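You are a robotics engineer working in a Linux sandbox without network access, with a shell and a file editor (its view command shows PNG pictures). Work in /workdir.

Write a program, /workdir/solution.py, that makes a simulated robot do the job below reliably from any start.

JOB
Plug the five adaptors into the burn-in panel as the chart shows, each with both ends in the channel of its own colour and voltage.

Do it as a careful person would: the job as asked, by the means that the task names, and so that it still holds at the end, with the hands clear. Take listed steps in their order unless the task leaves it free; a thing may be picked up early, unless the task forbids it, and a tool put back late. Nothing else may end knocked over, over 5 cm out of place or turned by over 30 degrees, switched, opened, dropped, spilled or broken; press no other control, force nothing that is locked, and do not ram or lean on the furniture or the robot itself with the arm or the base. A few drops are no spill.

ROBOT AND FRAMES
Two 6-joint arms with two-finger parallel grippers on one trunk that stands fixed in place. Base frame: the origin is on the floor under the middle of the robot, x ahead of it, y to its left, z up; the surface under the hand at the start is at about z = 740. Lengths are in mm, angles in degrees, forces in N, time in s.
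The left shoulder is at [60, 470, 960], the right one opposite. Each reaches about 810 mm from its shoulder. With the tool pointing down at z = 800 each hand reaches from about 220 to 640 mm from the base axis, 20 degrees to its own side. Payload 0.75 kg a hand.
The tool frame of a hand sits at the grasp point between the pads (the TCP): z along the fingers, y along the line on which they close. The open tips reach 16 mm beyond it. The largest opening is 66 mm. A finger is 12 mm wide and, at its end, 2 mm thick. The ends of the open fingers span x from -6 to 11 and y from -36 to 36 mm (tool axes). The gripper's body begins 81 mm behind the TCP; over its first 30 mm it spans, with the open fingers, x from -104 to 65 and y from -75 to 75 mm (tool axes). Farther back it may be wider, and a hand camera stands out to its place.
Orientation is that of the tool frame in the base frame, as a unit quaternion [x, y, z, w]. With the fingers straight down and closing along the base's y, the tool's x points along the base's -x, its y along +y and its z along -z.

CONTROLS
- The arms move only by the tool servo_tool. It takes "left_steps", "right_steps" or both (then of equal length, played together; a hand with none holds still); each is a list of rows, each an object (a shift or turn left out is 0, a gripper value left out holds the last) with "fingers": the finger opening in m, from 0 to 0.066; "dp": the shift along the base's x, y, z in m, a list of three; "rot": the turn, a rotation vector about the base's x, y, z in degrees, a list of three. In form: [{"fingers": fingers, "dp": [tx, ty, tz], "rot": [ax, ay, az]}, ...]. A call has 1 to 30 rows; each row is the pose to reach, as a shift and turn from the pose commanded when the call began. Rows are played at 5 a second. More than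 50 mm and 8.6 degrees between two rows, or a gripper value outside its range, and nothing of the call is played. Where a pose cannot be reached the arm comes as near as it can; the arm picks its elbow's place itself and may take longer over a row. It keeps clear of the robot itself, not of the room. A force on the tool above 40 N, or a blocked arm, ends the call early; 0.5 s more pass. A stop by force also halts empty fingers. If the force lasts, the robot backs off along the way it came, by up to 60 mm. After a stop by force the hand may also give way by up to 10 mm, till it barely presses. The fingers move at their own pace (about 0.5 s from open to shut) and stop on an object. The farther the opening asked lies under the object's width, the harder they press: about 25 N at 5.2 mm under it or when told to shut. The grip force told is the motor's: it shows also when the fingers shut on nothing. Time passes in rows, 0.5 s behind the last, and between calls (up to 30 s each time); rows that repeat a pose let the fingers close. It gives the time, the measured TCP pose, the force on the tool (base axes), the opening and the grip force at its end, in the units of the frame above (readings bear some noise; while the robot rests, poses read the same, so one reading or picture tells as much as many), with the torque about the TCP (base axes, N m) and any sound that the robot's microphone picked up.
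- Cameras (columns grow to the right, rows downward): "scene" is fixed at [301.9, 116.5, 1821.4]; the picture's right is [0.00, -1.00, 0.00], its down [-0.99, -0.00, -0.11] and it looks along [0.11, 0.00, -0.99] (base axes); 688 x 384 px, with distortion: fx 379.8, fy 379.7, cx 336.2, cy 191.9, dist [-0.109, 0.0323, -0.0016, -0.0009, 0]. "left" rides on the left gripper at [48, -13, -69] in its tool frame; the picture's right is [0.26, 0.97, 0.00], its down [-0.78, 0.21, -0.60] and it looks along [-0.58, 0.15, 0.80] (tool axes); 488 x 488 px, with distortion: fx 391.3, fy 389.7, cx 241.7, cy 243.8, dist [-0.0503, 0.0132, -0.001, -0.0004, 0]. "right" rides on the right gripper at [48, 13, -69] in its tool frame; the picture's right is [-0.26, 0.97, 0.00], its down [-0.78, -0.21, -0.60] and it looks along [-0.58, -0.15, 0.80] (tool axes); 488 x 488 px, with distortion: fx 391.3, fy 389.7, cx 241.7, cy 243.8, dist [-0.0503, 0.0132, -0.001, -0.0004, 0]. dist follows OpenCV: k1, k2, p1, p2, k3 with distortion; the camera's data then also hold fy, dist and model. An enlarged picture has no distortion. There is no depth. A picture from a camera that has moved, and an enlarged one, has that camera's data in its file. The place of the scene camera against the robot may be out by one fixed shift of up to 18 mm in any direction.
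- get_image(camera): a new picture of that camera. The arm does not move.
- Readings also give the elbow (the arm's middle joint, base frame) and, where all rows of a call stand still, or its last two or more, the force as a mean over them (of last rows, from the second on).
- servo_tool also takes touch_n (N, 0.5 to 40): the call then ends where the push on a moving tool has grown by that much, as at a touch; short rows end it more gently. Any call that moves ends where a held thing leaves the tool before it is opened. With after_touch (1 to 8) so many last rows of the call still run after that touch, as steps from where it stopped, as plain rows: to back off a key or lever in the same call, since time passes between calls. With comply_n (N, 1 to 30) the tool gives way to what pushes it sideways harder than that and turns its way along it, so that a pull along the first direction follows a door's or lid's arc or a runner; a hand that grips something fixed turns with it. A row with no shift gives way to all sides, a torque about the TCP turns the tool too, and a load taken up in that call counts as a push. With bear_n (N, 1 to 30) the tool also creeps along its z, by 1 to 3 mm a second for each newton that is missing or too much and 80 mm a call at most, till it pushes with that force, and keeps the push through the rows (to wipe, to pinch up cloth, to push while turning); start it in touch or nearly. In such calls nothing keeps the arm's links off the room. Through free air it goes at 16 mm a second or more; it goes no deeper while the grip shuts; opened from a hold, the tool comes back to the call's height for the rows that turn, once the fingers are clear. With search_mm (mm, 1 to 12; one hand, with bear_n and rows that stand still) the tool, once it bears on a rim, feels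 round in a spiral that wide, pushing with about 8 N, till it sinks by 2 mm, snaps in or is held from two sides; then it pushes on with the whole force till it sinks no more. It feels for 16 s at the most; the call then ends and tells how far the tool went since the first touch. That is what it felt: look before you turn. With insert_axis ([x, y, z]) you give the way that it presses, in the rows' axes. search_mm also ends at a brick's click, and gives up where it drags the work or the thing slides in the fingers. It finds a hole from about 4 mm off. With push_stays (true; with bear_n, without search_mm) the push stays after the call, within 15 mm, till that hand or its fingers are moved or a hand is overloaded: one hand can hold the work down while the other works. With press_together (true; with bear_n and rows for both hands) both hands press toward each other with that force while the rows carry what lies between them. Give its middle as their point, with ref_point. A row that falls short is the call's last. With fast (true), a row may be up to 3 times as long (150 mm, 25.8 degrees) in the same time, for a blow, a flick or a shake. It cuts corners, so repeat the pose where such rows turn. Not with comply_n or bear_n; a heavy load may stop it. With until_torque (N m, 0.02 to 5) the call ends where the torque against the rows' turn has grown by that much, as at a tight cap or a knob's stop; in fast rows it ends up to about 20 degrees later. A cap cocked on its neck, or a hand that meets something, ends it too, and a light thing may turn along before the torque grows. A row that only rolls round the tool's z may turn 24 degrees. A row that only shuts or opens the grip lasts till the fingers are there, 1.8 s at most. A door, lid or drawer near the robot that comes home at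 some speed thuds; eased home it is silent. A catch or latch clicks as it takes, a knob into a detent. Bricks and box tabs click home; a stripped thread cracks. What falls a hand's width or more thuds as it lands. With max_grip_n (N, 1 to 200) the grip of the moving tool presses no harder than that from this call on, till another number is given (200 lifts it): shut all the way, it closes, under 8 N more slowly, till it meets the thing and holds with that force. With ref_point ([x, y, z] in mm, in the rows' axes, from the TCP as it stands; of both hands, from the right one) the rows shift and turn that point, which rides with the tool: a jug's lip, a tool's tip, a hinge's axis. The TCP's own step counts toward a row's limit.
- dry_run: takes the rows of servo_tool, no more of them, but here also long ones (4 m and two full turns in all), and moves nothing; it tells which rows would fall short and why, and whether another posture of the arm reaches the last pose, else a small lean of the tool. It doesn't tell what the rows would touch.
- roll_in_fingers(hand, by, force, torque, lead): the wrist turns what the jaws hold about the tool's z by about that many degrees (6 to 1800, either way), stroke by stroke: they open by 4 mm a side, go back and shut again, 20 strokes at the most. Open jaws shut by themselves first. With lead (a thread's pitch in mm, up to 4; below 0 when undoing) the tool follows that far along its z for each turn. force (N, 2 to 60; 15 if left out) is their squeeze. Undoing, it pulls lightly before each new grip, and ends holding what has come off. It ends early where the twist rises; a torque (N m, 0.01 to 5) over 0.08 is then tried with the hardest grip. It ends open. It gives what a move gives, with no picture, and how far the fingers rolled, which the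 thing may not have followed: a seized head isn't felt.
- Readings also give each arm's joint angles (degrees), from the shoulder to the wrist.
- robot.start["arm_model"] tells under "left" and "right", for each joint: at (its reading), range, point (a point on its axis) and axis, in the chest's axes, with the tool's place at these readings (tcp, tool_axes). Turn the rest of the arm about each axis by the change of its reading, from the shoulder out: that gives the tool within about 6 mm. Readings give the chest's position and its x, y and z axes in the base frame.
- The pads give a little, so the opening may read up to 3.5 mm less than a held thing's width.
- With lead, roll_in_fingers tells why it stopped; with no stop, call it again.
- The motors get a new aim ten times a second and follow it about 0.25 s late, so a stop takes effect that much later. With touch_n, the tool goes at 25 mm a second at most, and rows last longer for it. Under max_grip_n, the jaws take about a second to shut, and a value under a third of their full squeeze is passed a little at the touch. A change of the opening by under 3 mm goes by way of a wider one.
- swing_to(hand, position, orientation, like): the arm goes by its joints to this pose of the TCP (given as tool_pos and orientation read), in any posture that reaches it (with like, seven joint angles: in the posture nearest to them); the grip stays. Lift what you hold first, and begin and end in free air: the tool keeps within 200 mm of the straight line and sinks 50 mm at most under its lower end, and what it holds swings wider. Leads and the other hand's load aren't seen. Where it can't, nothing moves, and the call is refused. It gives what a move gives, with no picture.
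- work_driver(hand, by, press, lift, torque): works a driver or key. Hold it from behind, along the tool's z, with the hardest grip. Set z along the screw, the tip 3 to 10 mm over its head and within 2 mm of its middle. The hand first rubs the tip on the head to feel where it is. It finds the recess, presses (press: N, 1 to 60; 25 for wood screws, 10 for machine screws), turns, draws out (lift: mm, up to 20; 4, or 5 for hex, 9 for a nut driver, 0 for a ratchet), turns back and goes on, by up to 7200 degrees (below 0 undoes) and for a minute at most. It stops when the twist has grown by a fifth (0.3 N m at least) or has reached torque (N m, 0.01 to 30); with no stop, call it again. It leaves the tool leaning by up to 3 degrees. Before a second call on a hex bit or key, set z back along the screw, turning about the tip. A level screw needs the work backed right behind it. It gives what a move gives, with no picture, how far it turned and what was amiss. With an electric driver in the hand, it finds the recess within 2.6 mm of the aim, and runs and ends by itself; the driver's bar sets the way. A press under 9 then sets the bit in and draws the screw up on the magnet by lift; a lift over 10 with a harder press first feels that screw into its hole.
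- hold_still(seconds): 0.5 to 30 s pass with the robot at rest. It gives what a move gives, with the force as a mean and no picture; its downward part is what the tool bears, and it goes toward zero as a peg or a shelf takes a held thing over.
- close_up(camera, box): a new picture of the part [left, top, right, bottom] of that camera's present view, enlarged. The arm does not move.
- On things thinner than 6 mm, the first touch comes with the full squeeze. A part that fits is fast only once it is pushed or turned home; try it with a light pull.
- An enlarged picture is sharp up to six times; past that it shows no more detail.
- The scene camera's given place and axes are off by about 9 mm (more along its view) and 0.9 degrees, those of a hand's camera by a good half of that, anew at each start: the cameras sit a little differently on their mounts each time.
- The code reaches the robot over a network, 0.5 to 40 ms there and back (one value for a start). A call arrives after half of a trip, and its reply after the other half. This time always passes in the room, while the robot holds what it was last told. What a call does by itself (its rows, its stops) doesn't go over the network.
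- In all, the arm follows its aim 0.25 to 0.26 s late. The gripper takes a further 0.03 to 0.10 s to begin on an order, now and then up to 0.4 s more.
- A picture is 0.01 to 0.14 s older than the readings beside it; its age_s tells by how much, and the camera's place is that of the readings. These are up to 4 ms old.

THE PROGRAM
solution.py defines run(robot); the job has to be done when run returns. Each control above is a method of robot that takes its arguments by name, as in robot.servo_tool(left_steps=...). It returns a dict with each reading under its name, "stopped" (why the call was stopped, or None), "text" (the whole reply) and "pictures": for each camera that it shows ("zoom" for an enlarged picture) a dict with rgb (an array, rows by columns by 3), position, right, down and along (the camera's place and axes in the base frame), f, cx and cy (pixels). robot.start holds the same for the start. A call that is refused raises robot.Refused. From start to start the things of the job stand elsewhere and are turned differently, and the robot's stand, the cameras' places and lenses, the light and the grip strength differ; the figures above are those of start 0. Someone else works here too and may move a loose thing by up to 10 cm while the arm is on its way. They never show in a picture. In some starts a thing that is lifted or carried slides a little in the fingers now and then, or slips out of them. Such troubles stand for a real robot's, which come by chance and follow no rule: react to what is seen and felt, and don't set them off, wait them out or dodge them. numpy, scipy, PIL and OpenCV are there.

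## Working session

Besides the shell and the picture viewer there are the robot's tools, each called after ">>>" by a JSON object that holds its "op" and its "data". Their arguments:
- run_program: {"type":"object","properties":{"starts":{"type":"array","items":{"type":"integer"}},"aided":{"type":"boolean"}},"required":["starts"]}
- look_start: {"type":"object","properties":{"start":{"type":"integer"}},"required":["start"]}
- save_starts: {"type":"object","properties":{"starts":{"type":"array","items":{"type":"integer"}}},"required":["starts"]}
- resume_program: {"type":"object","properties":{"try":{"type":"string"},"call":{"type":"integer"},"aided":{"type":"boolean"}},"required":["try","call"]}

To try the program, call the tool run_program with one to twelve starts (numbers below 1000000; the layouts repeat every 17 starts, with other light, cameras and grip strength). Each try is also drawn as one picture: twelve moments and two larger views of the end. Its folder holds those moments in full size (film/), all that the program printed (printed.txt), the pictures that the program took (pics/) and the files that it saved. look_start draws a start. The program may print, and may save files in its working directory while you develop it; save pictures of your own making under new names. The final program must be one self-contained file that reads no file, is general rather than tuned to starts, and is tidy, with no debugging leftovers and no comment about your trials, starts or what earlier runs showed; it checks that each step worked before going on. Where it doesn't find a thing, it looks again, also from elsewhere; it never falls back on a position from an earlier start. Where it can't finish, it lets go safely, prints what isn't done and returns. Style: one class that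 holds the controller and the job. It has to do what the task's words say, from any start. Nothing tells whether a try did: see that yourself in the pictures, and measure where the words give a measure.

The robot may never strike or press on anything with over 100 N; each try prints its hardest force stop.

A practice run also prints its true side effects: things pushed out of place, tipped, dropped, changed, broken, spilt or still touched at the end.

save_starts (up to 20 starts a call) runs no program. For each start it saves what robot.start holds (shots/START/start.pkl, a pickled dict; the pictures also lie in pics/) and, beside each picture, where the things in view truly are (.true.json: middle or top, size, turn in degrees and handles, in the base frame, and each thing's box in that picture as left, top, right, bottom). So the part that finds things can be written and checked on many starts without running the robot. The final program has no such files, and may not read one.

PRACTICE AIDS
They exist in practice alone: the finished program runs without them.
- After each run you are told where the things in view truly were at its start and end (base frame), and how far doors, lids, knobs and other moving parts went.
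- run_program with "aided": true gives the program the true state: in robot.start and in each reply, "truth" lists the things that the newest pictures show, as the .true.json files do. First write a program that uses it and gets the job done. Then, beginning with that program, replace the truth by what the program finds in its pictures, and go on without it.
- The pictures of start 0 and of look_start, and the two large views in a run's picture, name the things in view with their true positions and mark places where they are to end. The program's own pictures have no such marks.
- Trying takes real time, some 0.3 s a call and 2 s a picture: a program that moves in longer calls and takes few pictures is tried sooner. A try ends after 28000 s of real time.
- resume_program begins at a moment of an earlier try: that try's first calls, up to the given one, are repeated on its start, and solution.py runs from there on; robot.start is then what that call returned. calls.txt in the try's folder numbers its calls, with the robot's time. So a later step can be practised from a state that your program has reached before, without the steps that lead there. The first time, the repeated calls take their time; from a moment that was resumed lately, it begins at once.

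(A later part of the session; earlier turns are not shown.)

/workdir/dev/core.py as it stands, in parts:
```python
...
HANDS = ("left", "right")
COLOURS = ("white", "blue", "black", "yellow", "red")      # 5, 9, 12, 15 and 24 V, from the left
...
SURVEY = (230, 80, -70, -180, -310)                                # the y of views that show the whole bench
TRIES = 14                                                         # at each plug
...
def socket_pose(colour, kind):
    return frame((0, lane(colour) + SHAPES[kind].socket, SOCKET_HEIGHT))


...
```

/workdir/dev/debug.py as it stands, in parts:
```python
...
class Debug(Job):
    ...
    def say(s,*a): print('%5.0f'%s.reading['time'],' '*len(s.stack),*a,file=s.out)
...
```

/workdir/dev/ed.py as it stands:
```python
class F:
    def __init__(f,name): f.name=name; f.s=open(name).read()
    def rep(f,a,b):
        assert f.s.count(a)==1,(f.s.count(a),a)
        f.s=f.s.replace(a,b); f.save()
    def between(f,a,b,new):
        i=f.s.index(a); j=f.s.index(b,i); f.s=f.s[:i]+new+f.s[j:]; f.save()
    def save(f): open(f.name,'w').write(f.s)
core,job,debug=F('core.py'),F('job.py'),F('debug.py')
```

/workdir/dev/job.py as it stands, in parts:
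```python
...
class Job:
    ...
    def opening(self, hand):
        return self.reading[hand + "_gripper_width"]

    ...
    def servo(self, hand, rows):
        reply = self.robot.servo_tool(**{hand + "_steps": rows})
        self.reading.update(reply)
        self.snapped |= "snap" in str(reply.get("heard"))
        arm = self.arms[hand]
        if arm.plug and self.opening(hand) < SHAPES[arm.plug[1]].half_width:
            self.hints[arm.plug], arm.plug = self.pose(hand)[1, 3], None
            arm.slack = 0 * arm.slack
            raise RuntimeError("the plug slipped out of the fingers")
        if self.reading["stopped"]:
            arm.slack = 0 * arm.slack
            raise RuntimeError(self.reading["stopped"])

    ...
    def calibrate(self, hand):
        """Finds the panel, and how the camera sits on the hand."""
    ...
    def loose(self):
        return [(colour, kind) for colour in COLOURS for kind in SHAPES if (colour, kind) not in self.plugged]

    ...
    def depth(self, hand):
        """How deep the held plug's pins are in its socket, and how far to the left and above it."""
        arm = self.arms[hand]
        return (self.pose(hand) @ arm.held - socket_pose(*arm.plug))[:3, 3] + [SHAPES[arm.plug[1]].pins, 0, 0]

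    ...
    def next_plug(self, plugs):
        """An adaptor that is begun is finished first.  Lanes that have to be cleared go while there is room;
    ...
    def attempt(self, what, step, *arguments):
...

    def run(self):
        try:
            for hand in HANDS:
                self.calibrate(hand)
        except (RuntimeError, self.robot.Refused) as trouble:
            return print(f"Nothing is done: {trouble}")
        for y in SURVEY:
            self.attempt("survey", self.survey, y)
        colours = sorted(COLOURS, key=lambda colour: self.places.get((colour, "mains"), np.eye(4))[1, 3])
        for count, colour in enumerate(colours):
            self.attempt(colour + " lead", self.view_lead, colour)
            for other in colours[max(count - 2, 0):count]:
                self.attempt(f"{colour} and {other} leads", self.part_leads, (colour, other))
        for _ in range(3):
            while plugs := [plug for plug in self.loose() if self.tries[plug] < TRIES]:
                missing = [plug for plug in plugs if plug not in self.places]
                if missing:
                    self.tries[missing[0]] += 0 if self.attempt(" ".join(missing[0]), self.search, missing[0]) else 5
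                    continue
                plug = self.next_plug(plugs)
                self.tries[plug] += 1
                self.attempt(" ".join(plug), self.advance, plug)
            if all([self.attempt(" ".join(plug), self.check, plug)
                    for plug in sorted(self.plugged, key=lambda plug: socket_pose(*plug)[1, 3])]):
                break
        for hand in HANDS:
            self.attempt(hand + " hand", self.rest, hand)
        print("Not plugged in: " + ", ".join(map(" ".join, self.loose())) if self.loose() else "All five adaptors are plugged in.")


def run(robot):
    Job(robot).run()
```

```bash
cd /workdir/dev; cat > e.py <<'E'
from ed import *
job.rep('''            self.hints[arm.plug], arm.plug''','''            if self.depth(hand)[0] > 3 and norm(self.depth(hand)[1:]) < 8:
                self.plugged.add(arm.plug)                                  # it may hang there; it is checked later
            self.hints[arm.plug], arm.plug''')
job.between('''    def run(self):''','''def run(robot):''','''    def take_stock(self):
        """Finds the plugs, and parts any leads that are linked."""
        for y in SURVEY:
            self.attempt("survey", self.survey, y)
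        colours = sorted(COLOURS, key=lambda colour: self.places.get((colour, "mains"), np.eye(4))[1, 3])
        for count, colour in enumerate(colours):
            self.attempt(colour + " lead", self.view_lead, colour)
            for other in colours[max(count - 2, 0):count]:
                self.attempt(f"{colour} and {other} leads", self.part_leads, (colour, other))

    def plug_in_all(self):
        """Works on the loose plugs till none is left.  One that is not on the table is sought in its socket."""
        while plugs := [plug for plug in self.loose() if self.tries[plug] < TRIES]:
            plug = next((plug for plug in plugs if plug not in self.places), None)
            if plug is None:
                plug = self.next_plug(plugs)
                self.tries[plug] += 1
                self.attempt(" ".join(plug), self.advance, plug)
            elif not self.attempt(" ".join(plug), self.search, plug):
                self.tries[plug] += 4
                self.attempt(" ".join(plug), self.check, plug)

    def run(self):
        try:
            for hand in HANDS:
                self.calibrate(hand)
        except (RuntimeError, self.robot.Refused) as trouble:
            return print(f"Nothing is done: {trouble}")
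        self.take_stock()
        for _ in range(4):
            self.plug_in_all()
            doubtful = {plug for plug in sorted(self.plugged, key=lambda plug: socket_pose(*plug)[1, 3])
                        if not self.attempt(" ".join(plug), self.check, plug)}
            if not doubtful:
                break
        for hand in HANDS:
            self.attempt(hand + " hand", self.rest, hand)
        undone = sorted(doubtful.union(self.loose()))
        print("Not plugged in: " + ", ".join(map(" ".join, undone)) if undone else "All five adaptors are plugged in.")


''')
E
python e.py; cat > x_drop.py <<'E'


import random
_servo=Debug.servo
def servo(s,hand,rows):
    arm=s.arms[hand]; top=s.stack[-1] if s.stack else ''
    if not hasattr(s,'rng'): s.rng=random.Random(int(sum(s.robot.start['left_tool_pos'])*10)); s.drops=0
    if arm.plug and s.drops<MAXDROPS and 'dp' in rows[0] and s.rng.random()<(P_CARRY if len(rows)>=5 else P_SOCKET if top in('find_way_in','press_home','insert') else 0):
        s.drops+=1; i=s.rng.randrange(len(rows)); s.say('DROP',arm.plug,top,i,len(rows))
        rows=[dict(r) for r in rows][:27]; i=min(i,len(rows)-1); rows[i]['fingers']=(s.opening(hand)+7)/1000
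        s.reading.update(s.robot.servo_tool(**{hand+'_steps':rows+[dict(dp=rows[-1]['dp'],rot=rows[-1]['rot'])]}))
        if s.depth(hand)[0]>0 and norm(s.depth(hand)[1:])<8: s.reading.update(s.robot.servo_tool(**{hand+'_steps':[dict(dp=[0,0,.012]),dict(dp=[0,0,.025])]}))
        rows=[dict(fingers=0)]*2
    _servo(s,hand,rows)
Debug.servo=servo
MAXDROPS,P_CARRY,P_SOCKET=8,0.35,0.025
E
cat core.py job.py > ../solution.py; python lint.py; cat core.py job.py debug.py x_drop.py > ../solution.py
```

```text
undefined set()
no attr set()
unused {'_', '__init__'}
```

>>> {"op": "run_program", "data": {"starts": [1064,1000,1001,1002,1003,1004,1005,1006]}}

```text
start 1064: the program ran to its end; ended at 986 s after 891 calls; force stops 0; side effects: none; picture: runs/029_start1064/film.png
truly, at the start (base frame, mm): adaptor lead middle [347.0, 198.0, 743.0]; mains adaptor middle [453.0, 268.0, 752.0], turned -55.0 degrees; barrel plug middle [485.0, 228.0, 746.0], turned -55.0 degrees; adaptor lead middle [325.0, 383.0, 743.0]; mains adaptor middle [444.0, 446.0, 752.0], turned -74.0 degrees; barrel plug middle [462.0, 397.0, 746.0], turned -74.0 degrees; adaptor lead middle [307.0, -37.0, 743.0]; mains adaptor middle [424.0, 30.0, 752.0], turned -72.0 degrees; barrel plug middle [444.0, -19.0, 746.0], turned -72.0 degrees; adaptor lead middle [346.0, -211.0, 743.0]; mains adaptor middle [455.0, -150.0, 752.0], turned -58.0 degrees; barrel plug middle [486.0, -192.0, 746.0], turned -58.0 degrees; adaptor lead middle [302.0, 115.0, 743.0]; mains adaptor middle [429.0, 161.0, 752.0], turned -81.0 degrees; barrel plug middle [440.0, 110.0, 746.0], turned -81.0 degrees; bus bar middle [358.0, -375.0, 755.0], turned -90.0 degrees
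truly, at the end (base frame, mm): adaptor lead middle [403.0, 401.0, 767.0]; mains adaptor middle [527.0, 408.0, 795.0], turned -90.0 degrees; barrel plug middle [531.0, 348.0, 795.0], turned -90.0 degrees; adaptor lead middle [399.0, 252.0, 766.0]; mains adaptor middle [527.0, 284.0, 795.0], turned -90.0 degrees; barrel plug middle [531.0, 224.0, 795.0], turned -89.0 degrees; adaptor lead middle [354.0, 100.0, 754.0]; mains adaptor middle [527.0, 160.0, 795.0], turned -89.0 degrees; barrel plug middle [262.0, -26.0, 747.0], turned 94.0 degrees; adaptor lead middle [403.0, -20.0, 768.0]; mains adaptor middle [527.0, 36.0, 795.0], turned -90.0 degrees; barrel plug middle [531.0, -24.0, 795.0], turned -90.0 degrees; adaptor lead middle [401.0, -105.0, 767.0]; mains adaptor middle [527.0, -88.0, 795.0], turned -91.0 degrees; barrel plug middle [531.0, -148.0, 795.0], turned -91.0 degrees; bus bar middle [358.0, -375.0, 755.0], turned -90.0 degrees
red load: the plug slipped out of the fingers
red load: the plug slipped out of the fingers
red load: the plug slipped out of the fingers
blue load: the plug slipped out of the fingers
blue load: the plug slipped out of the fingers
blue load: the plug slipped out of the fingers
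blue load: the plug slipped out of the fingers
blue load: the plug slipped out of the fingers
black load: the plug was not found
black load: the plug was not found
black load: the fingers shut to 0.0 mm, not on the plug
black load: the plug was not found
black load: the fingers shut to 0.4 mm, not on the plug
black load: the plug was not found
black load: the fingers shut to 0.0 mm, not on the plug
black load: the plug was not found
black load: the fingers shut to 0.0 mm, not on the plug
Not plugged in: black load

start 1000: the program ran to its end; ended at 685 s after 621 calls; force stops 0; side effects: none; picture: runs/029_start1000/film.png
truly, at the start (base frame, mm): adaptor lead middle [317.0, 301.0, 743.0]; mains adaptor middle [447.0, 267.0, 752.0], turned -116.0 degrees; barrel plug middle [427.0, 219.0, 746.0], turned -116.0 degrees; adaptor lead middle [325.0, 442.0, 743.0]; mains adaptor middle [459.0, 425.0, 752.0], turned -109.0 degrees; barrel plug middle [446.0, 375.0, 746.0], turned -109.0 degrees; adaptor lead middle [275.0, 25.0, 743.0]; mains adaptor middle [408.0, 46.0, 752.0], turned -93.0 degrees; barrel plug middle [410.0, -6.0, 746.0], turned -93.0 degrees; adaptor lead middle [343.0, -111.0, 743.0]; mains adaptor middle [474.0, -78.0, 752.0], turned -87.0 degrees; barrel plug middle [480.0, -130.0, 746.0], turned -87.0 degrees; adaptor lead middle [300.0, 141.0, 743.0]; mains adaptor middle [435.0, 146.0, 752.0], turned -99.0 degrees; barrel plug middle [430.0, 95.0, 746.0], turned -99.0 degrees
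truly, at the end (base frame, mm): adaptor lead middle [399.0, 383.0, 767.0]; mains adaptor middle [527.0, 408.0, 795.0], turned -90.0 degrees; barrel plug middle [531.0, 348.0, 795.0], turned -90.0 degrees; adaptor lead middle [399.0, 250.0, 767.0]; mains adaptor middle [527.0, 284.0, 795.0], turned -90.0 degrees; barrel plug middle [530.0, 224.0, 795.0], turned -89.0 degrees; adaptor lead middle [399.0, 139.0, 767.0]; mains adaptor middle [527.0, 160.0, 795.0], turned -90.0 degrees; barrel plug middle [531.0, 100.0, 795.0], turned -90.0 degrees; adaptor lead middle [399.0, 12.0, 767.0]; mains adaptor middle [527.0, 36.0, 795.0], turned -90.0 degrees; barrel plug middle [531.0, -24.0, 795.0], turned -91.0 degrees; adaptor lead middle [399.0, -126.0, 767.0]; mains adaptor middle [527.0, -88.0, 795.0], turned -91.0 degrees; barrel plug middle [530.0, -148.0, 795.0], turned -91.0 degrees; bus bar middle [358.0, -375.0, 755.0], turned -90.0 degrees
red mains: the plug slipped out of the fingers
blue mains: the plug slipped out of the fingers
blue mains: the plug slipped out of the fingers
white mains: the plug slipped out of the fingers
white mains: the plug slipped out of the fingers
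white mains: the plug slipped out of the fingers
white mains: the plug slipped out of the fingers
black load: the plug slipped out of the fingers
All five adaptors are plugged in.

start 1001: the program ran to its end; ended at 864 s after 771 calls; force stops 2, the hardest at 40 N; side effects: none; picture: runs/029_start1001/film.png
truly, at the start (base frame, mm): adaptor lead middle [358.0, 270.0, 743.0]; mains adaptor middle [489.0, 303.0, 752.0], turned -87.0 degrees; barrel plug middle [495.0, 251.0, 746.0], turned -88.0 degrees; adaptor lead middle [366.0, 445.0, 743.0]; mains adaptor middle [494.0, 406.0, 752.0], turned -118.0 degrees; barrel plug middle [473.0, 359.0, 746.0], turned -118.0 degrees; adaptor lead middle [345.0, -56.0, 744.0]; mains adaptor middle [434.0, 45.0, 752.0], turned -53.0 degrees; barrel plug middle [468.0, 6.0, 746.0], turned -53.0 degrees; adaptor lead middle [308.0, -110.0, 743.0]; mains adaptor middle [442.0, -110.0, 752.0], turned -100.0 degrees; barrel plug middle [436.0, -162.0, 746.0], turned -100.0 degrees; adaptor lead middle [341.0, 152.0, 743.0]; mains adaptor middle [469.0, 195.0, 752.0], turned -83.0 degrees; barrel plug middle [479.0, 144.0, 746.0], turned -83.0 degrees
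truly, at the end (base frame, mm): adaptor lead middle [415.0, 339.0, 779.0]; mains adaptor middle [526.0, 407.0, 796.0], turned -89.0 degrees; barrel plug middle [530.0, 347.0, 795.0], turned -88.0 degrees; adaptor lead middle [402.0, 236.0, 764.0]; mains adaptor middle [527.0, 284.0, 795.0], turned -89.0 degrees; barrel plug middle [531.0, 224.0, 795.0], turned -89.0 degrees; adaptor lead middle [479.0, 41.0, 780.0]; mains adaptor middle [527.0, 160.0, 795.0], turned -90.0 degrees; barrel plug middle [441.0, 78.0, 747.0], turned 146.0 degrees; adaptor lead middle [399.0, 4.0, 766.0]; mains adaptor middle [527.0, 36.0, 795.0], turned -90.0 degrees; barrel plug middle [531.0, -24.0, 795.0], turned -90.0 degrees; adaptor lead middle [402.0, -140.0, 766.0]; mains adaptor middle [527.0, -88.0, 795.0], turned -91.0 degrees; barrel plug middle [531.0, -148.0, 795.0], turned -90.0 degrees; bus bar middle [358.0, -375.0, 755.0], turned -90.0 degrees
black load: the plug slipped out of the fingers
black load: stopped in row 1 (left hand): the force on the tool passed its limit at 40 N (the readings are from after the stop); the commanded pose is now the measured one
black load: stopped in row 1 (left hand): the force on the tool passed its limit at 40 N (the readings are from after the stop); the commanded pose is now the measured one
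black and yellow leads: the plug cannot be carried round the other
red load: the plug slipped out of the fingers
blue mains: the plug slipped out of the fingers
red mains: the plug slipped out of the fingers
red mains: the plug slipped out of the fingers
red mains: the plug slipped out of the fingers
red mains: the plug slipped out of the fingers
red mains: the plug slipped out of the fingers
black load: the plug has moved
black load: the plug is not where it was
black load: the plug is not where it was
black load: the fingers missed the lead
black load: the plug has moved
black load: the plug is not where it was
black load: the plug is not where it was
black load: the fingers missed the lead
black load: the plug is not where it was
black load: the plug is not where it was
black load: the plug is not where it was
black load: the fingers missed the lead
black load: the plug is not where it was
black load: the plug is not where it was
Not plugged in: black load

start 1002: the program ran to its end; ended at 736 s after 637 calls; force stops 0; side effects: none; picture: runs/029_start1002/film.png
truly, at the start (base frame, mm): adaptor lead middle [296.0, 289.0, 743.0]; mains adaptor middle [429.0, 309.0, 752.0], turned -93.0 degrees; barrel plug middle [430.0, 257.0, 746.0], turned -93.0 degrees; adaptor lead middle [289.0, 396.0, 743.0]; mains adaptor middle [422.0, 412.0, 752.0], turned -95.0 degrees; barrel plug middle [422.0, 360.0, 746.0], turned -95.0 degrees; adaptor lead middle [312.0, 23.0, 744.0]; mains adaptor middle [448.0, 15.0, 752.0], turned -102.0 degrees; barrel plug middle [437.0, -35.0, 746.0], turned -104.0 degrees; adaptor lead middle [343.0, -113.0, 743.0]; mains adaptor middle [473.0, -148.0, 752.0], turned -117.0 degrees; barrel plug middle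 [453.0, -196.0, 746.0], turned -117.0 degrees; adaptor lead middle [332.0, 78.0, 743.0]; mains adaptor middle [432.0, 167.0, 752.0], turned -60.0 degrees; barrel plug middle [462.0, 124.0, 746.0], turned -60.0 degrees
truly, at the end (base frame, mm): adaptor lead middle [400.0, 389.0, 766.0]; mains adaptor middle [527.0, 408.0, 795.0], turned -90.0 degrees; barrel plug middle [531.0, 348.0, 795.0], turned -90.0 degrees; adaptor lead middle [401.0, 262.0, 764.0]; mains adaptor middle [527.0, 284.0, 795.0], turned -90.0 degrees; barrel plug middle [531.0, 224.0, 795.0], turned -89.0 degrees; adaptor lead middle [399.0, 137.0, 767.0]; mains adaptor middle [527.0, 160.0, 795.0], turned -90.0 degrees; barrel plug middle [531.0, 100.0, 795.0], turned -90.0 degrees; adaptor lead middle [399.0, 9.0, 767.0]; mains adaptor middle [527.0, 36.0, 795.0], turned -89.0 degrees; barrel plug middle [531.0, -24.0, 795.0], turned -91.0 degrees; adaptor lead middle [428.0, -109.0, 764.0]; mains adaptor middle [527.0, -88.0, 795.0], turned -90.0 degrees; barrel plug middle [531.0, -148.0, 795.0], turned -91.0 degrees; bus bar middle [358.0, -375.0, 755.0], turned -90.0 degrees
red load: the plug slipped out of the fingers
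blue load: the plug slipped out of the fingers
blue mains: the plug slipped out of the fingers
blue mains: the plug has moved
blue mains: the plug has moved
blue mains: the fingers missed the lead
blue mains: the plug has moved
white mains: the plug slipped out of the fingers
white mains: the plug slipped out of the fingers
white load: the plug slipped out of the fingers
white load: the plug has moved
white load: the plug slipped out of the fingers
black mains: the plug slipped out of the fingers
All five adaptors are plugged in.

start 1003: the program ran to its end; ended at 939 s after 806 calls; force stops 0; side effects: none; picture: runs/029_start1003/film.png
truly, at the start (base frame, mm): adaptor lead middle [330.0, 246.0, 744.0]; mains adaptor middle [463.0, 264.0, 752.0], turned -92.0 degrees; barrel plug middle [464.0, 212.0, 746.0], turned -93.0 degrees; adaptor lead middle [336.0, 315.0, 744.0]; mains adaptor middle [439.0, 401.0, 752.0], turned -59.0 degrees; barrel plug middle [468.0, 357.0, 746.0], turned -65.0 degrees; adaptor lead middle [334.0, 52.0, 743.0]; mains adaptor middle [465.0, 21.0, 752.0], turned -114.0 degrees; barrel plug middle [446.0, -28.0, 746.0], turned -116.0 degrees; adaptor lead middle [290.0, -140.0, 743.0]; mains adaptor middle [411.0, -82.0, 752.0], turned -76.0 degrees; barrel plug middle [427.0, -131.0, 746.0], turned -76.0 degrees; adaptor lead middle [317.0, 123.0, 744.0]; mains adaptor middle [455.0, 137.0, 752.0], turned -92.0 degrees; barrel plug middle [447.0, 86.0, 746.0], turned -97.0 degrees
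truly, at the end (base frame, mm): adaptor lead middle [400.0, 387.0, 766.0]; mains adaptor middle [527.0, 408.0, 795.0], turned -90.0 degrees; barrel plug middle [531.0, 348.0, 795.0], turned -90.0 degrees; adaptor lead middle [400.0, 252.0, 766.0]; mains adaptor middle [527.0, 284.0, 795.0], turned -90.0 degrees; barrel plug middle [531.0, 224.0, 795.0], turned -90.0 degrees; adaptor lead middle [399.0, 136.0, 768.0]; mains adaptor middle [527.0, 160.0, 795.0], turned -90.0 degrees; barrel plug middle [531.0, 100.0, 795.0], turned -88.0 degrees; adaptor lead middle [399.0, 11.0, 767.0]; mains adaptor middle [527.0, 36.0, 795.0], turned -90.0 degrees; barrel plug middle [530.0, -24.0, 795.0], turned -91.0 degrees; adaptor lead middle [395.0, -114.0, 753.0]; mains adaptor middle [527.0, -88.0, 795.0], turned -91.0 degrees; barrel plug middle [522.0, -147.0, 746.0], turned -75.0 degrees; bus bar middle [358.0, -375.0, 755.0], turned -90.0 degrees
blue load: the plug slipped out of the fingers
red load: the plug slipped out of the fingers
red load: the plug slipped out of the fingers
red load: the plug slipped out of the fingers
red load: the plug is not where it was
red load: the plug is not where it was
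red load: the plug is not where it was
red load: the plug slipped out of the fingers
red load: the plug slipped out of the fingers
red load: the plug slipped out of the fingers
red load: the plug was not found
red load: the fingers shut to 0.0 mm, not on the plug
red load: the plug was not found
red load: the fingers shut to 0.1 mm, not on the plug
red mains: the plug slipped out of the fingers
red mains: the fingers missed the lead
Not plugged in: red load

start 1004: the program ran to its end; ended at 690 s after 603 calls; force stops 0; side effects: none; picture: runs/029_start1004/film.png
truly, at the start (base frame, mm): adaptor lead middle [360.0, 326.0, 743.0]; mains adaptor middle [487.0, 282.0, 752.0], turned -121.0 degrees; barrel plug middle [463.0, 235.0, 746.0], turned -121.0 degrees; adaptor lead middle [335.0, 433.0, 743.0]; mains adaptor middle [470.0, 429.0, 752.0], turned -103.0 degrees; barrel plug middle [462.0, 378.0, 746.0], turned -103.0 degrees; adaptor lead middle [304.0, -24.0, 743.0]; mains adaptor middle [425.0, 35.0, 752.0], turned -75.0 degrees; barrel plug middle [442.0, -14.0, 746.0], turned -76.0 degrees; adaptor lead middle [294.0, -97.0, 744.0]; mains adaptor middle [428.0, -122.0, 752.0], turned -113.0 degrees; barrel plug middle [410.0, -170.0, 746.0], turned -114.0 degrees; adaptor lead middle [342.0, 116.0, 743.0]; mains adaptor middle [471.0, 154.0, 752.0], turned -86.0 degrees; barrel plug middle [479.0, 102.0, 746.0], turned -86.0 degrees
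truly, at the end (base frame, mm): adaptor lead middle [399.0, 381.0, 766.0]; mains adaptor middle [527.0, 408.0, 795.0], turned -90.0 degrees; barrel plug middle [531.0, 348.0, 795.0], turned -90.0 degrees; adaptor lead middle [400.0, 242.0, 766.0]; mains adaptor middle [527.0, 284.0, 795.0], turned -90.0 degrees; barrel plug middle [531.0, 224.0, 795.0], turned -90.0 degrees; adaptor lead middle [399.0, 118.0, 767.0]; mains adaptor middle [527.0, 160.0, 795.0], turned -90.0 degrees; barrel plug middle [531.0, 100.0, 795.0], turned -90.0 degrees; adaptor lead middle [399.0, 10.0, 767.0]; mains adaptor middle [527.0, 36.0, 795.0], turned -89.0 degrees; barrel plug middle [531.0, -24.0, 795.0], turned -90.0 degrees; adaptor lead middle [399.0, -116.0, 766.0]; mains adaptor middle [527.0, -88.0, 795.0], turned -91.0 degrees; barrel plug middle [531.0, -148.0, 795.0], turned -91.0 degrees; bus bar middle [358.0, -375.0, 755.0], turned -90.0 degrees
red load: the plug slipped out of the fingers
white mains: the plug slipped out of the fingers
white mains: the plug slipped out of the fingers
white mains: the plug slipped out of the fingers
black mains: the plug slipped out of the fingers
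black load: the plug slipped out of the fingers
black load: the plug slipped out of the fingers
red mains: the plug slipped out of the fingers
red mains: the plug slipped out of the fingers
All five adaptors are plugged in.

start 1005: the program ran to its end; ended at 721 s after 643 calls; force stops 1, the hardest at 40 N; side effects: none; picture: runs/029_start1005/film.png
truly, at the start (base frame, mm): adaptor lead middle [315.0, 326.0, 743.0]; mains adaptor middle [448.0, 302.0, 752.0], turned -112.0 degrees; barrel plug middle [432.0, 252.0, 746.0], turned -112.0 degrees; adaptor lead middle [355.0, 354.0, 744.0]; mains adaptor middle [469.0, 426.0, 752.0], turned -70.0 degrees; barrel plug middle [491.0, 379.0, 746.0], turned -69.0 degrees; adaptor lead middle [314.0, -27.0, 743.0]; mains adaptor middle [442.0, 23.0, 752.0], turned -79.0 degrees; barrel plug middle [449.0, -28.0, 746.0], turned -84.0 degrees; adaptor lead middle [310.0, -99.0, 744.0]; mains adaptor middle [444.0, -95.0, 752.0], turned -99.0 degrees; barrel plug middle [440.0, -147.0, 746.0], turned -100.0 degrees; adaptor lead middle [309.0, 169.0, 743.0]; mains adaptor middle [441.0, 196.0, 752.0], turned -90.0 degrees; barrel plug middle [445.0, 145.0, 746.0], turned -90.0 degrees
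truly, at the end (base frame, mm): adaptor lead middle [403.0, 392.0, 764.0]; mains adaptor middle [527.0, 408.0, 795.0], turned -90.0 degrees; barrel plug middle [531.0, 348.0, 795.0], turned -90.0 degrees; adaptor lead middle [400.0, 266.0, 767.0]; mains adaptor middle [527.0, 284.0, 795.0], turned -90.0 degrees; barrel plug middle [531.0, 224.0, 795.0], turned -90.0 degrees; adaptor lead middle [399.0, 134.0, 768.0]; mains adaptor middle [527.0, 160.0, 795.0], turned -90.0 degrees; barrel plug middle [531.0, 100.0, 795.0], turned -90.0 degrees; adaptor lead middle [398.0, 7.0, 766.0]; mains adaptor middle [526.0, 36.0, 794.0], turned -91.0 degrees; barrel plug middle [531.0, -24.0, 795.0], turned -91.0 degrees; adaptor lead middle [399.0, -116.0, 766.0]; mains adaptor middle [527.0, -88.0, 795.0], turned -90.0 degrees; barrel plug middle [531.0, -148.0, 795.0], turned -91.0 degrees; bus bar middle [358.0, -375.0, 755.0], turned -90.0 degrees
blue load: the plug slipped out of the fingers
red load: the plug slipped out of the fingers
red load: the plug slipped out of the fingers
red mains: the plug slipped out of the fingers
red mains: the plug slipped out of the fingers
blue load: the plug has moved
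blue load: the plug slipped out of the fingers
blue mains: the plug slipped out of the fingers
blue mains: the plug slipped out of the fingers
yellow mains: the plug slipped out of the fingers
All five adaptors are plugged in.

start 1006: the program ran to its end; ended at 793 s after 723 calls; force stops 1, the hardest at 40 N; side effects: none; picture: runs/029_start1006/film.png
truly, at the start (base frame, mm): adaptor lead middle [360.0, 270.0, 743.0]; mains adaptor middle [492.0, 297.0, 752.0], turned -90.0 degrees; barrel plug middle [496.0, 245.0, 746.0], turned -90.0 degrees; adaptor lead middle [324.0, 384.0, 743.0]; mains adaptor middle [453.0, 420.0, 752.0], turned -86.0 degrees; barrel plug middle [461.0, 369.0, 746.0], turned -86.0 degrees; adaptor lead middle [341.0, -20.0, 743.0]; mains adaptor middle [473.0, 6.0, 752.0], turned -90.0 degrees; barrel plug middle [477.0, -46.0, 746.0], turned -90.0 degrees; adaptor lead middle [270.0, -134.0, 743.0]; mains adaptor middle [402.0, -107.0, 752.0], turned -90.0 degrees; barrel plug middle [406.0, -159.0, 746.0], turned -90.0 degrees; adaptor lead middle [336.0, 129.0, 743.0]; mains adaptor middle [471.0, 127.0, 752.0], turned -103.0 degrees; barrel plug middle [463.0, 75.0, 746.0], turned -103.0 degrees
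truly, at the end (base frame, mm): adaptor lead middle [399.0, 378.0, 767.0]; mains adaptor middle [527.0, 408.0, 795.0], turned -90.0 degrees; barrel plug middle [531.0, 348.0, 795.0], turned -90.0 degrees; adaptor lead middle [400.0, 242.0, 767.0]; mains adaptor middle [527.0, 284.0, 795.0], turned -90.0 degrees; barrel plug middle [531.0, 224.0, 795.0], turned -90.0 degrees; adaptor lead middle [399.0, 137.0, 767.0]; mains adaptor middle [527.0, 160.0, 795.0], turned -90.0 degrees; barrel plug middle [531.0, 100.0, 795.0], turned -90.0 degrees; adaptor lead middle [403.0, 20.0, 764.0]; mains adaptor middle [527.0, 36.0, 795.0], turned -90.0 degrees; barrel plug middle [531.0, -24.0, 795.0], turned -90.0 degrees; adaptor lead middle [398.0, -119.0, 766.0]; mains adaptor middle [527.0, -88.0, 795.0], turned -90.0 degrees; barrel plug middle [531.0, -148.0, 795.0], turned -91.0 degrees; bus bar middle [358.0, -375.0, 755.0], turned -90.0 degrees
red load: the plug slipped out of the fingers
red load: the plug slipped out of the fingers
red mains: the plug slipped out of the fingers
red mains: the plug slipped out of the fingers
red mains: the plug slipped out of the fingers
red mains: stopped in row 1 (left hand): the force on the tool passed its limit at 40 N (the readings are from after the stop); the commanded pose is now the measured one
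blue load: the plug slipped out of the fingers
black load: the plug slipped out of the fingers
black load: the plug slipped out of the fingers
All five adaptors are plugged in.
```

```bash
cd /workdir/dev; cat ls.py q.py tr.sh; grep -n "black load\|DROP" ../runs/029_start1064/trace.txt | cut -c1-150 | head -40; grep -n -A75 "DROP.*red.*load" ../runs/029_start1003/trace.txt | grep -v MISS | tail -90 | cut -c1-150
```

```text
import sys,pickle,cv2,numpy as np,glob
d=sorted(glob.glob('/workdir/runs/'+sys.argv[1]+'*'))[-1]; size=int(sys.argv[2]); cols=int(sys.argv[3]); tags=sys.argv[4:]
L=pickle.load(open(d+'/log.pkl','rb')); ims=[]
for i,e in enumerate(L):
    if tags and e['tag'] not in tags and str(i) not in tags: continue
    im=cv2.resize(cv2.rotate(cv2.imdecode(e['pic']['rgb'],1)[:,:,::-1],cv2.ROTATE_180),(size,size),interpolation=cv2.INTER_AREA if size<488 else cv2.INTER_CUBIC)
    cv2.putText(im,f"{i} {e['hand'][0]} {e['tag']}",(3,14),0,.5,(255,0,255),1); ims.append(im)
while len(ims)%cols: ims.append(ims[0]*0)
cv2.imwrite('/workdir/v/a.png',np.vstack([np.hstack(ims[i:i+cols]) for i in range(0,len(ims),cols)]))
exec(open('lib.py').read())
# q.py size cols run:idx,idx ...   (mosaics after these looks)
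ims=[]
for a in sys.argv[3:]:
    d,idx=a.split(':'); L=getlog(d); idx=[int(i)%len(L) for i in idx.split(',')]
    for i in idx:
        e=L[i]; im=cv2.resize(cv2.rotate(cv2.imdecode(e['pic']['rgb'],1)[:,:,::-1],cv2.ROTATE_180),(int(sys.argv[1]),)*2,interpolation=cv2.INTER_AREA)
        cv2.putText(im,f"{d[9:]}:{i} {e['hand'][0]} {e['tag']} {e['time']:.0f}s",(3,14),0,.5,(255,0,255),1); ims.append(im)
sheet(ims,int(sys.argv[2]))
#!/bin/bash
# tr.sh RUN t0 t1
awk -v a=$2 -v b=$3 '$1>=a && $1<=b' /workdir/runs/$1/trace.txt | grep -v 'places' | sed 's/fit x \[[^]]*\]//; s/; the commanded pose.*//; s/(the readings are from after the stop)//' | cut -c1-${4:-150}
46:   54    DROP ('yellow', 'load') lay_down 0 15
91:  106    DROP ('red', 'load') lay_down 12 17
109:  126    DROP ('red', 'load') insert 1 15
244:  278    DROP ('blue', 'load') insert 6 15
273:  311     DROP ('blue', 'load') find_way_in 0 1
295:  336    DROP ('blue', 'load') insert 5 10
317:  362    DROP ('blue', 'load') insert 0 12
368:  406     DROP ('blue', 'load') find_way_in 0 1
530:  561  plug_in black load
535:  566   tug black load
641:  686  check black load
643:  689   confirm left black load
704:  747  check black load
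706:  751   confirm left black load
767:  808  check black load
769:  812   confirm left black load
832:  870  check black load
834:  874   confirm left black load
337-  383  survey -310 -195
338-  385   look 90 r 77 1.0  [-185.1 -309.2  165.6] d [ 5.2 -2.3 -3.9] [-1.9 -0.1 -0.7]
339-  385  places blum(-90 278 12 y30) whil(-67 82 7 y-3) blam(-63 -114 13 y-23 p1 r6) redm(-72 7 12 y-2) blal(-85 -162 7 y-26) blul(-120 216 7 y27) w
340-  385  plug_in red load
341-  385   pick_up right red load 27
343-  390    look 91 r 69 1.0  [ -90.6 -256.9   61.3] d [-3.5  1.8  5.3] [ 1.6 -1.4  1.3]
344-  390    found fit x [-1.6  1.5  0.8  0.  -0.6 -0.1] n 44 share 0.86 shown 1.00 (-45 -289 6 y-39) score 2.51
345-  391    look 92 r 13 0.93 UNANCHORED [ -66.8 -275.4   24.9] d [0. 0. 0.] [ 0. -0. -0.]
346-  393    grip 11.3 [-11.9   0.   -1.8]
347-  393   insert right
348-  395     look 93 r 89 0.97  [ -47.5 -274.8   78.3] d [-1.4  0.2 -2.6] [-1.6  0.7 -0.1]
349-  395    held [-10.4   0.4  -3.6] (-37 -275 82 y1)
350-  396     look 94 r 73 1.0  [ -30.3 -276.8   52.2] d [-1.3  0.4  0.2] [-0.1 -0.2  0.3]
351-  396    held [-10.8   0.4  -3.2] (-19 -277 55 y1)
352-  398     . None [-6.5  0.3 -0.2] [-5.6, -4.4, 0.7]
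353-  398     . None [-2.6  0.7 -0.3] [-5.4, -4.2, 1.1]
354-  399     . 0 [-0.   1.  -0.5] [-5.7, -4.5, 0.8]
355-  400     . 1.5 [ 2.6 -0.1 -0.9] [-6.3, -4.4, 0.2]
356-  401     . 3 [ 4.5 -0.1 -0.8] [-10.4, -6.5, -0.9]
357:  401     DROP ('red', 'load') find_way_in 1 2
358-  404     TROUBLE the plug slipped out of the fingers
359-  404  recover 
360-  405  survey -310 -195
362-  407   look 95 r 79 0.95  [-180.  -304.9  183.1] d [ 6.5 -3.5 -3.2] [-0.8 -0.2 -1. ]
363-  407  places blum(-90 278 12 y30) whil(-67 82 7 y-3) blam(-63 -114 13 y-23 p1 r6) redm(-72 7 12 y-2) blal(-85 -162 7 y-27) blul(-120 216 7 y27) w
364-  407  survey -180 -195
365-  410   look 96 r 272 0.99  [-200.7 -183.4  171.1] d [-3.8 -2.1  0.3] [ 0.1 -0.4 -0.5]
366-  410  places blum(-90 278 12 y30) whil(-67 82 7 y-3) blam(-63 -114 13 y-23 p1 r6) redm(-72 7 12 y-2) blal(-85 -162 6 y-26) blul(-120 216 7 y27) w
367-  410  survey -70 -195
369-  416   look 97 l 378 1.0  [-195.6  -68.7  161.4] d [-3.1 -4.1 -1.1] [-1.9  1.4  0.2]
370-  416  places blum(-90 278 12 y30) whil(-67 82 7 y-3) blam(-63 -114 12 y-23) redm(-72 8 12 y-0) blal(-85 -162 6 y-26) blul(-120 216 7 y27) whim(-6
371-  416  survey 80 -195
373-  419   look 98 l 359 1.0  [-187.4   76.3  172.4] d [ 2.1 -3.7 -0.3] [ 0.2 -0.2 -0.2]
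374-  419  places blum(-90 278 12 y30) whil(-67 82 7 y-2) blam(-63 -114 12 y-23) redm(-72 7 12 y-1) blal(-85 -162 6 y-26) blul(-120 216 7 y28) whim(-6
375-  419  survey 230 -195
376-  422   look 99 l 271 1.0  [-193.7  234.8  174. ] d [2.2 4.5 0.7] [ 1.1 -0.6  0.1]
377-  422  places blum(-90 278 12 y31) whil(-67 82 7 y-2) blam(-63 -114 12 y-23) redm(-72 7 12 y-1) blal(-85 -162 6 y-26) blul(-120 215 7 y27) whim(-6
378-  422  survey -240 -140
379-  425   look 100 r 181 0.99  [-141.9 -239.7  165. ] d [-1.3 -0.1  0.7] [-0.1  0.5 -0. ]
380-  425  places blum(-90 278 12 y31) whil(-67 82 7 y-2) blam(-63 -114 12 y-23) redm(-72 7 12 y-1) blal(-85 -162 7 y-26) blul(-120 215 7 y27) whim(-6
381-  425  survey -380 -140
382-  428   look 101 r 10 1.0 UNANCHORED [-139.3 -380.1  173.8] d [0. 0. 0.] [0. 0. 0.]
383-  428  places blum(-90 278 12 y31) whil(-67 82 7 y-2) blam(-63 -114 12 y-23) redm(-72 7 12 y-1) blal(-85 -162 7 y-26) blul(-120 215 7 y27) whim(-6
384-  428  survey -110 -140
386-  433   look 102 l 289 1.0  [-145.8 -112.6  159.3] d [-3.8  0.  -0.7] [-1.1  0.8  0. ]
387-  433  places blum(-90 278 12 y31) whil(-67 82 7 y-2) blam(-62 -114 13 y-24 p-1 r7) redm(-72 8 12 y0) blal(-85 -162 6 y-27) blul(-120 215 7 y27) w
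388-  433  survey 10 -140
389-  436   look 103 l 277 1.0  [-136.5    7.   171.3] d [ 1.2 -5.4  0.7] [ 0.2 -0.2 -0.1]
390-  436  places blum(-90 278 12 y31) whil(-68 82 7 y-3) blam(-62 -114 13 y-24 p-1 r7) redm(-72 8 12 y0) blal(-85 -162 6 y-27) blul(-120 215 7 y27) w
391-  436  survey 160 -140
392-  438   look 104 l 288 1.0  [-137.   162.6  175.3] d [1.7 3.7 0.3] [ 0.6 -0.5 -0. ]
393-  438  places blum(-90 278 12 y31) whil(-68 82 7 y-4) blam(-62 -114 13 y-24 p-1 r7) redm(-72 8 12 y0) blal(-85 -162 6 y-27) blul(-120 216 7 y28) w
394-  438  survey 320 -140
395-  441   look 105 l 109 1.0  [-141.3  324.2  172.1] d [-0.1  5.4  0.7] [ 1.1 -0.6  0.2]
396-  441  places blum(-90 278 12 y31) whil(-68 82 7 y-4) blam(-62 -114 13 y-24 p-1 r7) redm(-72 8 12 y0) blal(-85 -162 6 y-27) blul(-120 216 7 y28) w
397-  441  survey -340 -265
398-  444   look 106 r 77 0.93  [-260.6 -339.8  172.5] d [3.6 1.2 0.9] [0.2 0.3 0.4]
399-  444  places blum(-90 278 12 y31) whil(-68 82 7 y-4) blam(-62 -114 13 y-24 p-1 r7) redm(-72 8 12 y0) blal(-85 -162 6 y-27) blul(-120 216 7 y28) w
400-  444  survey -190 -265
401-  447   look 107 r 294 0.98  [-267.7 -193.4  164.9] d [-2.3 -1.4 -1.9] [ 0.3 -0.9 -0.1]
402-  447  places blum(-90 278 12 y31) whil(-68 82 7 y-4) blam(-62 -114 13 y-24 p-1 r7) redm(-72 8 12 y0) blal(-85 -162 6 y-27) blul(-120 216 7 y28) w
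403-  447  survey -50 -265
404-  453   look 108 l 455 0.99  [-268.   -53.2  164.8] d [-4.2 -4.7 -1.4] [-2.2  1.7 -0.1]
405-  453  places blum(-90 278 12 y31) whil(-67 82 7 y-2) blam(-62 -114 12 y-23) redm(-72 8 12 y0) blal(-85 -161 7 y-25) blul(-120 216 7 y28) whim(-61
406-  453  survey 110 -265
407-  456   look 109 l 455 1.0  [-261.1  106.4  174.1] d [ 1.9 -3.5  0.2] [ 0.2 -0.6 -0.1]
408-  456  places blum(-90 278 12 y31) whil(-67 82 6 y-3) blam(-62 -114 12 y-23) redm(-72 8 12 y0) blal(-85 -161 7 y-25) blul(-120 215 6 y27) whim(-60
409-  456  survey 270 -265
410-  458   look 110 l 252 1.0  [-262.1  273.5  172.6] d [3.6 4.5 0.6] [ 1.3 -0.7  0.1]
411-  458  places blum(-89 278 12 y31) whil(-67 82 6 y-3) blam(-62 -114 12 y-23) redm(-72 8 12 y0) blal(-85 -161 7 y-25) blul(-120 215 7 y26) whim(-60
412-  458  recover 
413-  458  check red load
414-  462   confirm right red load
415-  462     look 111 r 118 0.98  [ -66.1 -272.8  102. ] d [-4.1  4.5  4.1] [0.3 1.4 1.1]
416-  462     look 112 r 126 0.98  [ -63.4 -269.8  101.5] d [ 2.7  3.  -0.5] [ 0.1 -0.7  0.3]
417-  463     look 113 r 96 0.95  [ -60.8 -294.7  101.8] d [-0.6 -0.4 -0.3] [-0.2  0.4 -0. ]
418-  465    look 114 r 96 0.91  [ -29.4 -279.6   70.5] d [-0.9  0.2  0.2] [ 0.1 -0.1  0.1]
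419-  471     TROUBLE the fingers shut to 0.0 mm, not on the plug
420-  471  recover 
421-  472  survey -310 -195
422-  473   look 115 r 60 0.91  [-188.9 -316.5  171.5] d [ 5.2 -4.7 -2.9] [-1.3 -0.9 -1. ]
423-  473  places blum(-89 278 12 y31) whil(-67 82 6 y-3) blam(-62 -114 12 y-23) redm(-72 8 12 y0) blal(-85 -161 7 y-25) blul(-120 215 7 y26) whim(-60
424-  473  survey -180 -195
425-  477   look 116 r 271 0.99  [-197.9 -181.7  166.5] d [-2.6 -2.3 -0.5] [ 0.1 -0.  -0.6]
426-  477  places blum(-89 278 12 y31) whil(-67 82 6 y-3) blam(-62 -114 12 y-23) redm(-72 8 12 y0) blal(-85 -162 6 y-26) blul(-120 215 7 y26) whim(-60
427-  477  survey -70 -195
429-  483   look 117 l 384 1.0  [-200.4  -69.9  162.9] d [-4.7  0.3 -0.7] [-1.4  0.9  0.2]
430-  483  places blum(-89 278 12 y31) whil(-67 82 6 y-3) blam(-63 -114 12 y-24) redm(-72 8 12 y0) blal(-85 -162 6 y-26) blul(-120 215 7 y26) whim(-60
431-  483  survey 80 -195
432-  486   look 118 l 364 1.0  [-193.5   76.4  172.4] d [ 1.9 -4.5  0.1] [ 0.3 -0.4 -0.2]
```

```bash
cd /workdir/dev; ./tr.sh 029_start1064 545 640 | grep -v MISS; ./tr.sh 029_start1001 590 760 | grep -v MISS | head -90; python q.py 480 4 029_start1003:95,96,100,111
```

```text
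  545     . None [-6.3  0.1 -0.6] [-5.4, 3.9, 0.6]
  546     . None [-2.8 -0.7 -0.5] [-5.3, 4.5, 0.9]
  546     . 0 [-0.8  0.3 -0.3] [-5.2, 3.2, 0.3]
  547     . 1.5 [3.  0.5 1.3] [-4.9, 4.5, 0.8]
  548     . 3 [5.7 0.9 0.5] [-5.6, 4.6, 1.2]
  548    find_way_in -> True
  549     . 10 [11.1  0.9  0.7] [-10.4, 3.9, -3.5]
  550     . 13 [15.4  1.3  0.5] [-17.1, 8.7, -0.8]
  551     HEARD snap
  551     . 16 [17.9  0.9  0.4] [-23.8, 9.6, 0.3]
  552     . 1 [17.6  0.7  0.3] [-3.8, 2.0, -2.0]
  555     . 8 [19.2  0.6  0.9] [-14.6, 8.3, 0.8]
  556     . 11 [19.3  0.3  0.7] [-19.8, 7.8, 2.4]
  557     . 14 [19.3  0.4  0.8] [-9.4, 0.7, -0.1]
  559     . 1 [18.9  0.2  0.8] [-0.8, 0.8, -0.5]
  561   confirm left black mains
  561     look 119 l 135 0.99  [-52.9  28.4 112.9] d [-0.3 -0.4 -0.3] [-0.  -0.2  0.1]
  561    measure_gap -> -0.8
  561  plug_in black load
  561   survey -126.6
  566    look 120 r 238 0.98  [-193.3 -123.2  161.1] d [-1.4  0.5 -0.3] [0.  0.1 0.3]
  566   tug black load
  566    survey -178.8
  567     look 121 r 159 0.97  [-187.6 -181.2  169.1] d [0.4 0.3 0.1] [ 0.1 -0.1  0.1]
  567    best_pinch -> right (-254 -139 0 y-170 p4 r180) (-249 -154 8 y180 p4 r180)
  570    look 122 r 126 0.98  [-272.9 -144.    67.2] d [ 0.2 -0.  -1.5] [-0.3 -0.3 -0.4]
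  571    look 123 r 23 1.0 UNANCHORED [-198.1 -157.4   25. ] d [0. 0. 0.] [ 0.  0. -0.]
  577    survey -178.8
  579     look 124 r 189 0.97  [-190.3 -175.8  173.3] d [-0.4 -0.5  1.5] [0.3 0.3 0.4]
  579   survey -180 -195
  580    look 125 r 188 0.96  [-196.5 -179.   170.9] d [0.1 0.1 0.2] [-0.1 -0.  -0.1]
  580   survey -70 -195
  585    look 126 l 294 1.0  [-192.1  -66.7  166.6] d [0.3 1.2 2. ] [ 0.2 -0.2  0.1]
  585   survey -310 -195
  590    look 127 r 51 0.98  [-196.8 -307.2  168. ] d [1.  0.4 0. ] [ 0.1  0.  -0.2]
  590   survey 80 -195
  594    look 128 l 206 0.98  [-197.    83.2  168.1] d [-1.2 -1.9 -0.1] [-0.3  0.3 -0. ]
  594   survey 230 -195
  595    look 129 l 150 0.96  [-195.8  226.4  173. ] d [-1.7 -2.6 -0.1] [-0.6  0.4 -0. ]
  595   survey -240 -140
  598    look 130 r 97 0.96  [-141.8 -240.4  166.5] d [-0.5 -0.1  0.2] [-0.   0.1  0.1]
  598   survey -110 -140
  603    look 131 l 264 1.0  [-138.2 -103.2  157.1] d [2.7 3.8 0.1] [ 0.9 -0.6  0.1]
  603   survey 10 -140
  605    look 132 l 183 1.0  [-138.3    7.7  172.2] d [-0.7 -1.1 -0.2] [-0.2  0.1 -0.1]
  605   survey -380 -140
  608    look 133 r 11 1.0 UNANCHORED [-137.8 -379.9  168.5] d [0. 0. 0.] [-0.  0.  0.]
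  608   survey 160 -140
  612    look 134 l 170 1.0  [-143.8  158.7  169.2] d [-2.1 -1.4  0.3] [-0.5  0.4 -0.2]
  612   survey 320 -140
  613    look 135 l 63 0.97  [-141.9  315.9  172.1] d [-1.5 -3.5 -0.3] [-0.7  0.1 -0.1]
  613   survey -190 -265
  617    look 136 r 207 0.96  [-268.2 -190.6  166.7] d [-0.6 -0.7 -1.1] [-0.2  0.   0.1]
  617   survey -50 -265
  622    look 137 l 352 0.96  [-258.7  -40.4  163.8] d [5.2 6.6 0.3] [ 1.6 -1.   0.3]
  622   survey -340 -265
  626    look 138 r 47 1.0  [-258.2 -335.7  174.5] d [1.1 0.4 0.3] [ 0.2 -0.2 -0. ]
  626   survey 110 -265
  630    look 139 l 249 0.98  [-268.4  110.5  168.2] d [-1.5 -1.2 -0. ] [-0.4  0.3 -0.1]
  630   survey 270 -265
  632    look 140 l 154 0.95  [-268.3  265.3  171.6] d [-1.9 -2.5 -0.3] [-0.8  0.7 -0.2]
  632   TROUBLE the plug was not found
  632  recover 
  632  survey -180 -195
  635   look 141 r 189 0.97  [-199.6 -179.9  164.3] d [-1.3 -0.1  0.3] [-0.1  0.1 -0.1]
  635  survey -70 -195
  640   look 142 l 307 0.99  [-194.6  -64.7  161.4] d [2.7 3.1 0.5] [ 1.  -0.8  0.3]
  640  survey -310 -195
  592   TROUBLE the fingers missed the lead
  592  recover 
  594  survey -70 -195
  596   look 129 l 282 1.0  [-194.2  -69.8  168.3] d [ 0.4  0.4 -1.6] [ 0.5 -0.4  0.3]
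  596  plug_in black load
  596   pick_up left black load 21
  599    look 130 l 293 1.0  [-173.3  -27.7   68.1] d [-0.1  0.3  3. ] [ 0.2  0.  -0.2]
  599    found None
  600    look 131 l 287 1.0  [-164.3  -14.9   62.1] d [-1.2 -0.7 -1.5] [-0.1 -0.1 -0.1]
  600    found  n 27 share 0.63 shown 1.00 (-132 -53 6 y45) score 1.87
  603    look 132 l 112 0.9  [-143.8  -65.2   27.1] d [ 0.3  0.3 -0.8] [-0.6  0.3 -0.4]
  603    TROUBLE the plug has moved
  603  recover 
  605  survey -70 -195
  607   look 133 l 274 1.0  [-192.7  -72.7  173.5] d [ 0.9 -0.9 -0.1] [ 0.2 -0.9  0.5]
  607  plug_in black load
  607   pick_up left black load 21
  610    look 134 l 301 1.0  [-176.1  -29.4   65.5] d [-0.2  1.5  1.7] [ 0.2  0.3 -0.1]
  610    found None
  612    look 135 l 285 0.99  [-163.7  -13.1   62.9] d [-1.2 -0.9 -1.3] [0.3 0.  0. ]
  612    found None
  613    look 136 l 290 1.0  [-177.4  -48.4   66.3] d [1.1 0.9 1.2] [-0.2 -0.2 -0. ]
  613    found None
  613    TROUBLE the plug is not where it was
  613  recover 
  613  survey -70 -195
  615   look 137 l 278 1.0  [-191.3  -72.9  166. ] d [ 0.5 -0.8 -3.4] [-0.1 -0.4 -0.2]
  615  plug_in black load
  615   pick_up left black load 15
  618    look 138 l 272 1.0  [-171.9  -34.1   73.4] d [0.2 0.5 4.4] [0.2 0.3 0.3]
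  618    found None
  619    look 139 l 234 1.0  [-156.4  -15.3   64.7] d [-0.7 -0.6 -1.2] [ 0. -0. -0.]
  619    found None
  620    look 140 l 264 1.0  [-173.   -52.6   65.5] d [0.3 0.9 1.1] [-0.1  0.   0. ]
  620    found None
  620    TROUBLE the plug is not where it was
  620  recover 
  620  survey -70 -195
  622   look 141 l 279 1.0  [-193.1  -73.1  156.2] d [ 0.  -1.  -4.3] [ 0.  -0.1 -0.2]
  622  tug black load
  622   survey -53.9
  624    look 142 l 273 1.0  [-195.2  -56.8  176.8] d [-1.3 -2.9  0.3] [-0.1  0.2 -0.2]
  624   best_pinch -> left (-118 -29 0 y-137 p4 r180) (-236 -39 8 y-90 p4 r180)
  627   look 143 l 88 0.9  [-132.1  -36.1   73. ] d [0.8 2.9 3.5] [-0.4 -0.   0.3]
  629   look 144 l 28 0.85  [-126.5  -16.6   27.1] d [ 0.2 -0.3 -0. ] [-0.2  0.   0.1]
  632   TROUBLE the fingers missed the lead
  632  recover 
  634  survey -70 -195
  636   look 145 l 284 1.0  [-193.2  -71.   168.5] d [ 0.2  0.5 -2.8] [ 0.5 -0.4  0.2]
  636  survey -180 -195
  642   look 146 r 250 0.99  [-199.  -174.2  167.8] d [-4.4  2.5  5.1] [0.8 0.5 1.2]
  642  survey 80 -195
  646   look 147 l 159 0.97  [-194.4   81.   171.1] d [-0.4  1.5  1.8] [-0.1 -0.  -0.1]
  646  survey -310 -195
  649   look 148 r 75 1.0  [-195.2 -306.7  169.1] d [-2.1  3.4 -0.4] [ 0.3  0.1 -0.4]
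  649  survey 230 -195
  652   look 149 l 118 0.95  [-194.9  228.1  171.5] d [0.6 0.2 1.3] [-0.1  0.2  0.1]
  652  survey -110 -140
  655   look 150 l 249 1.0  [-141.7 -108.4  158.1] d [ 0.1  0.6 -2.6] [ 0.1 -0.2 -0.3]
  655  plug_in black load
  655   pick_up left black load 21
  658    look 151 l 298 1.0  [-171.7  -30.2   66.4] d [-0.4 -1.6  2.1] [ 0.2 -0.1  0.1]
  658    found None
  658    look 152 l 284 1.0  [-160.6  -12.8   63. ] d [-1.4 -0.7 -1.5] [ 0.1  0.1 -0.1]
  658    found None
  660    look 153 l 292 1.0  [-178.6  -47.5   64.4] d [1.3 0.6 1.4] [-0.1  0.   0.2]
  660    found None
  660    TROUBLE the plug is not where it was
  660  recover 
  660  survey -70 -195
  662   look 154 l 278 1.0  [-190.9  -71.   164.6] d [ 0.3 -0.4 -2.8] [-0.2 -0.4 -0.4]
  662  plug_in black load
  662   pick_up left black load 24
  665    look 155 l 305 1.0  [-180.2  -31.8   65.2] d [-0.5  0.6  3.1] [0.2 0.3 0.3]
  665    found None
  666    look 156 l 282 1.0  [-166.2  -14.2   60.7] d [-1.9 -1.9 -1.8] [ 0.2  0.  -0.1]
  666    found None
  668    look 157 l 290 1.0  [-180.1  -47.2   62.9] d [2.  1.6 1.2] [-0.2 -0.1  0.2]
  668    found None
  668    TROUBLE the plug is not where it was
  668  recover 
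  668  survey -70 -195
  670   look 158 l 277 1.0  [-190.5  -72.9  167.7] d [-0.1 -0.5 -2.4] [-0.2 -0.2 -0.1]
  670  survey -180 -195
  675   look 159 r 221 0.99  [-193.1 -182.4  163.2] d [ 1.5 -4.   0.1] [-0.4 -0.1  0.4]
  675  survey 80 -195
  680   look 160 l 169 0.98  [-194.9   83.1  173.1] d [0.3 1.2 1.8] [0.1 0.2 0.2]
  680  survey -310 -195
  683   look 161 r 72 1.0  [-197.8 -306.6  169.2] d [-1.1  2.9  0.5] [ 0.6  0.1 -0.5]
  683  survey 230 -195
```

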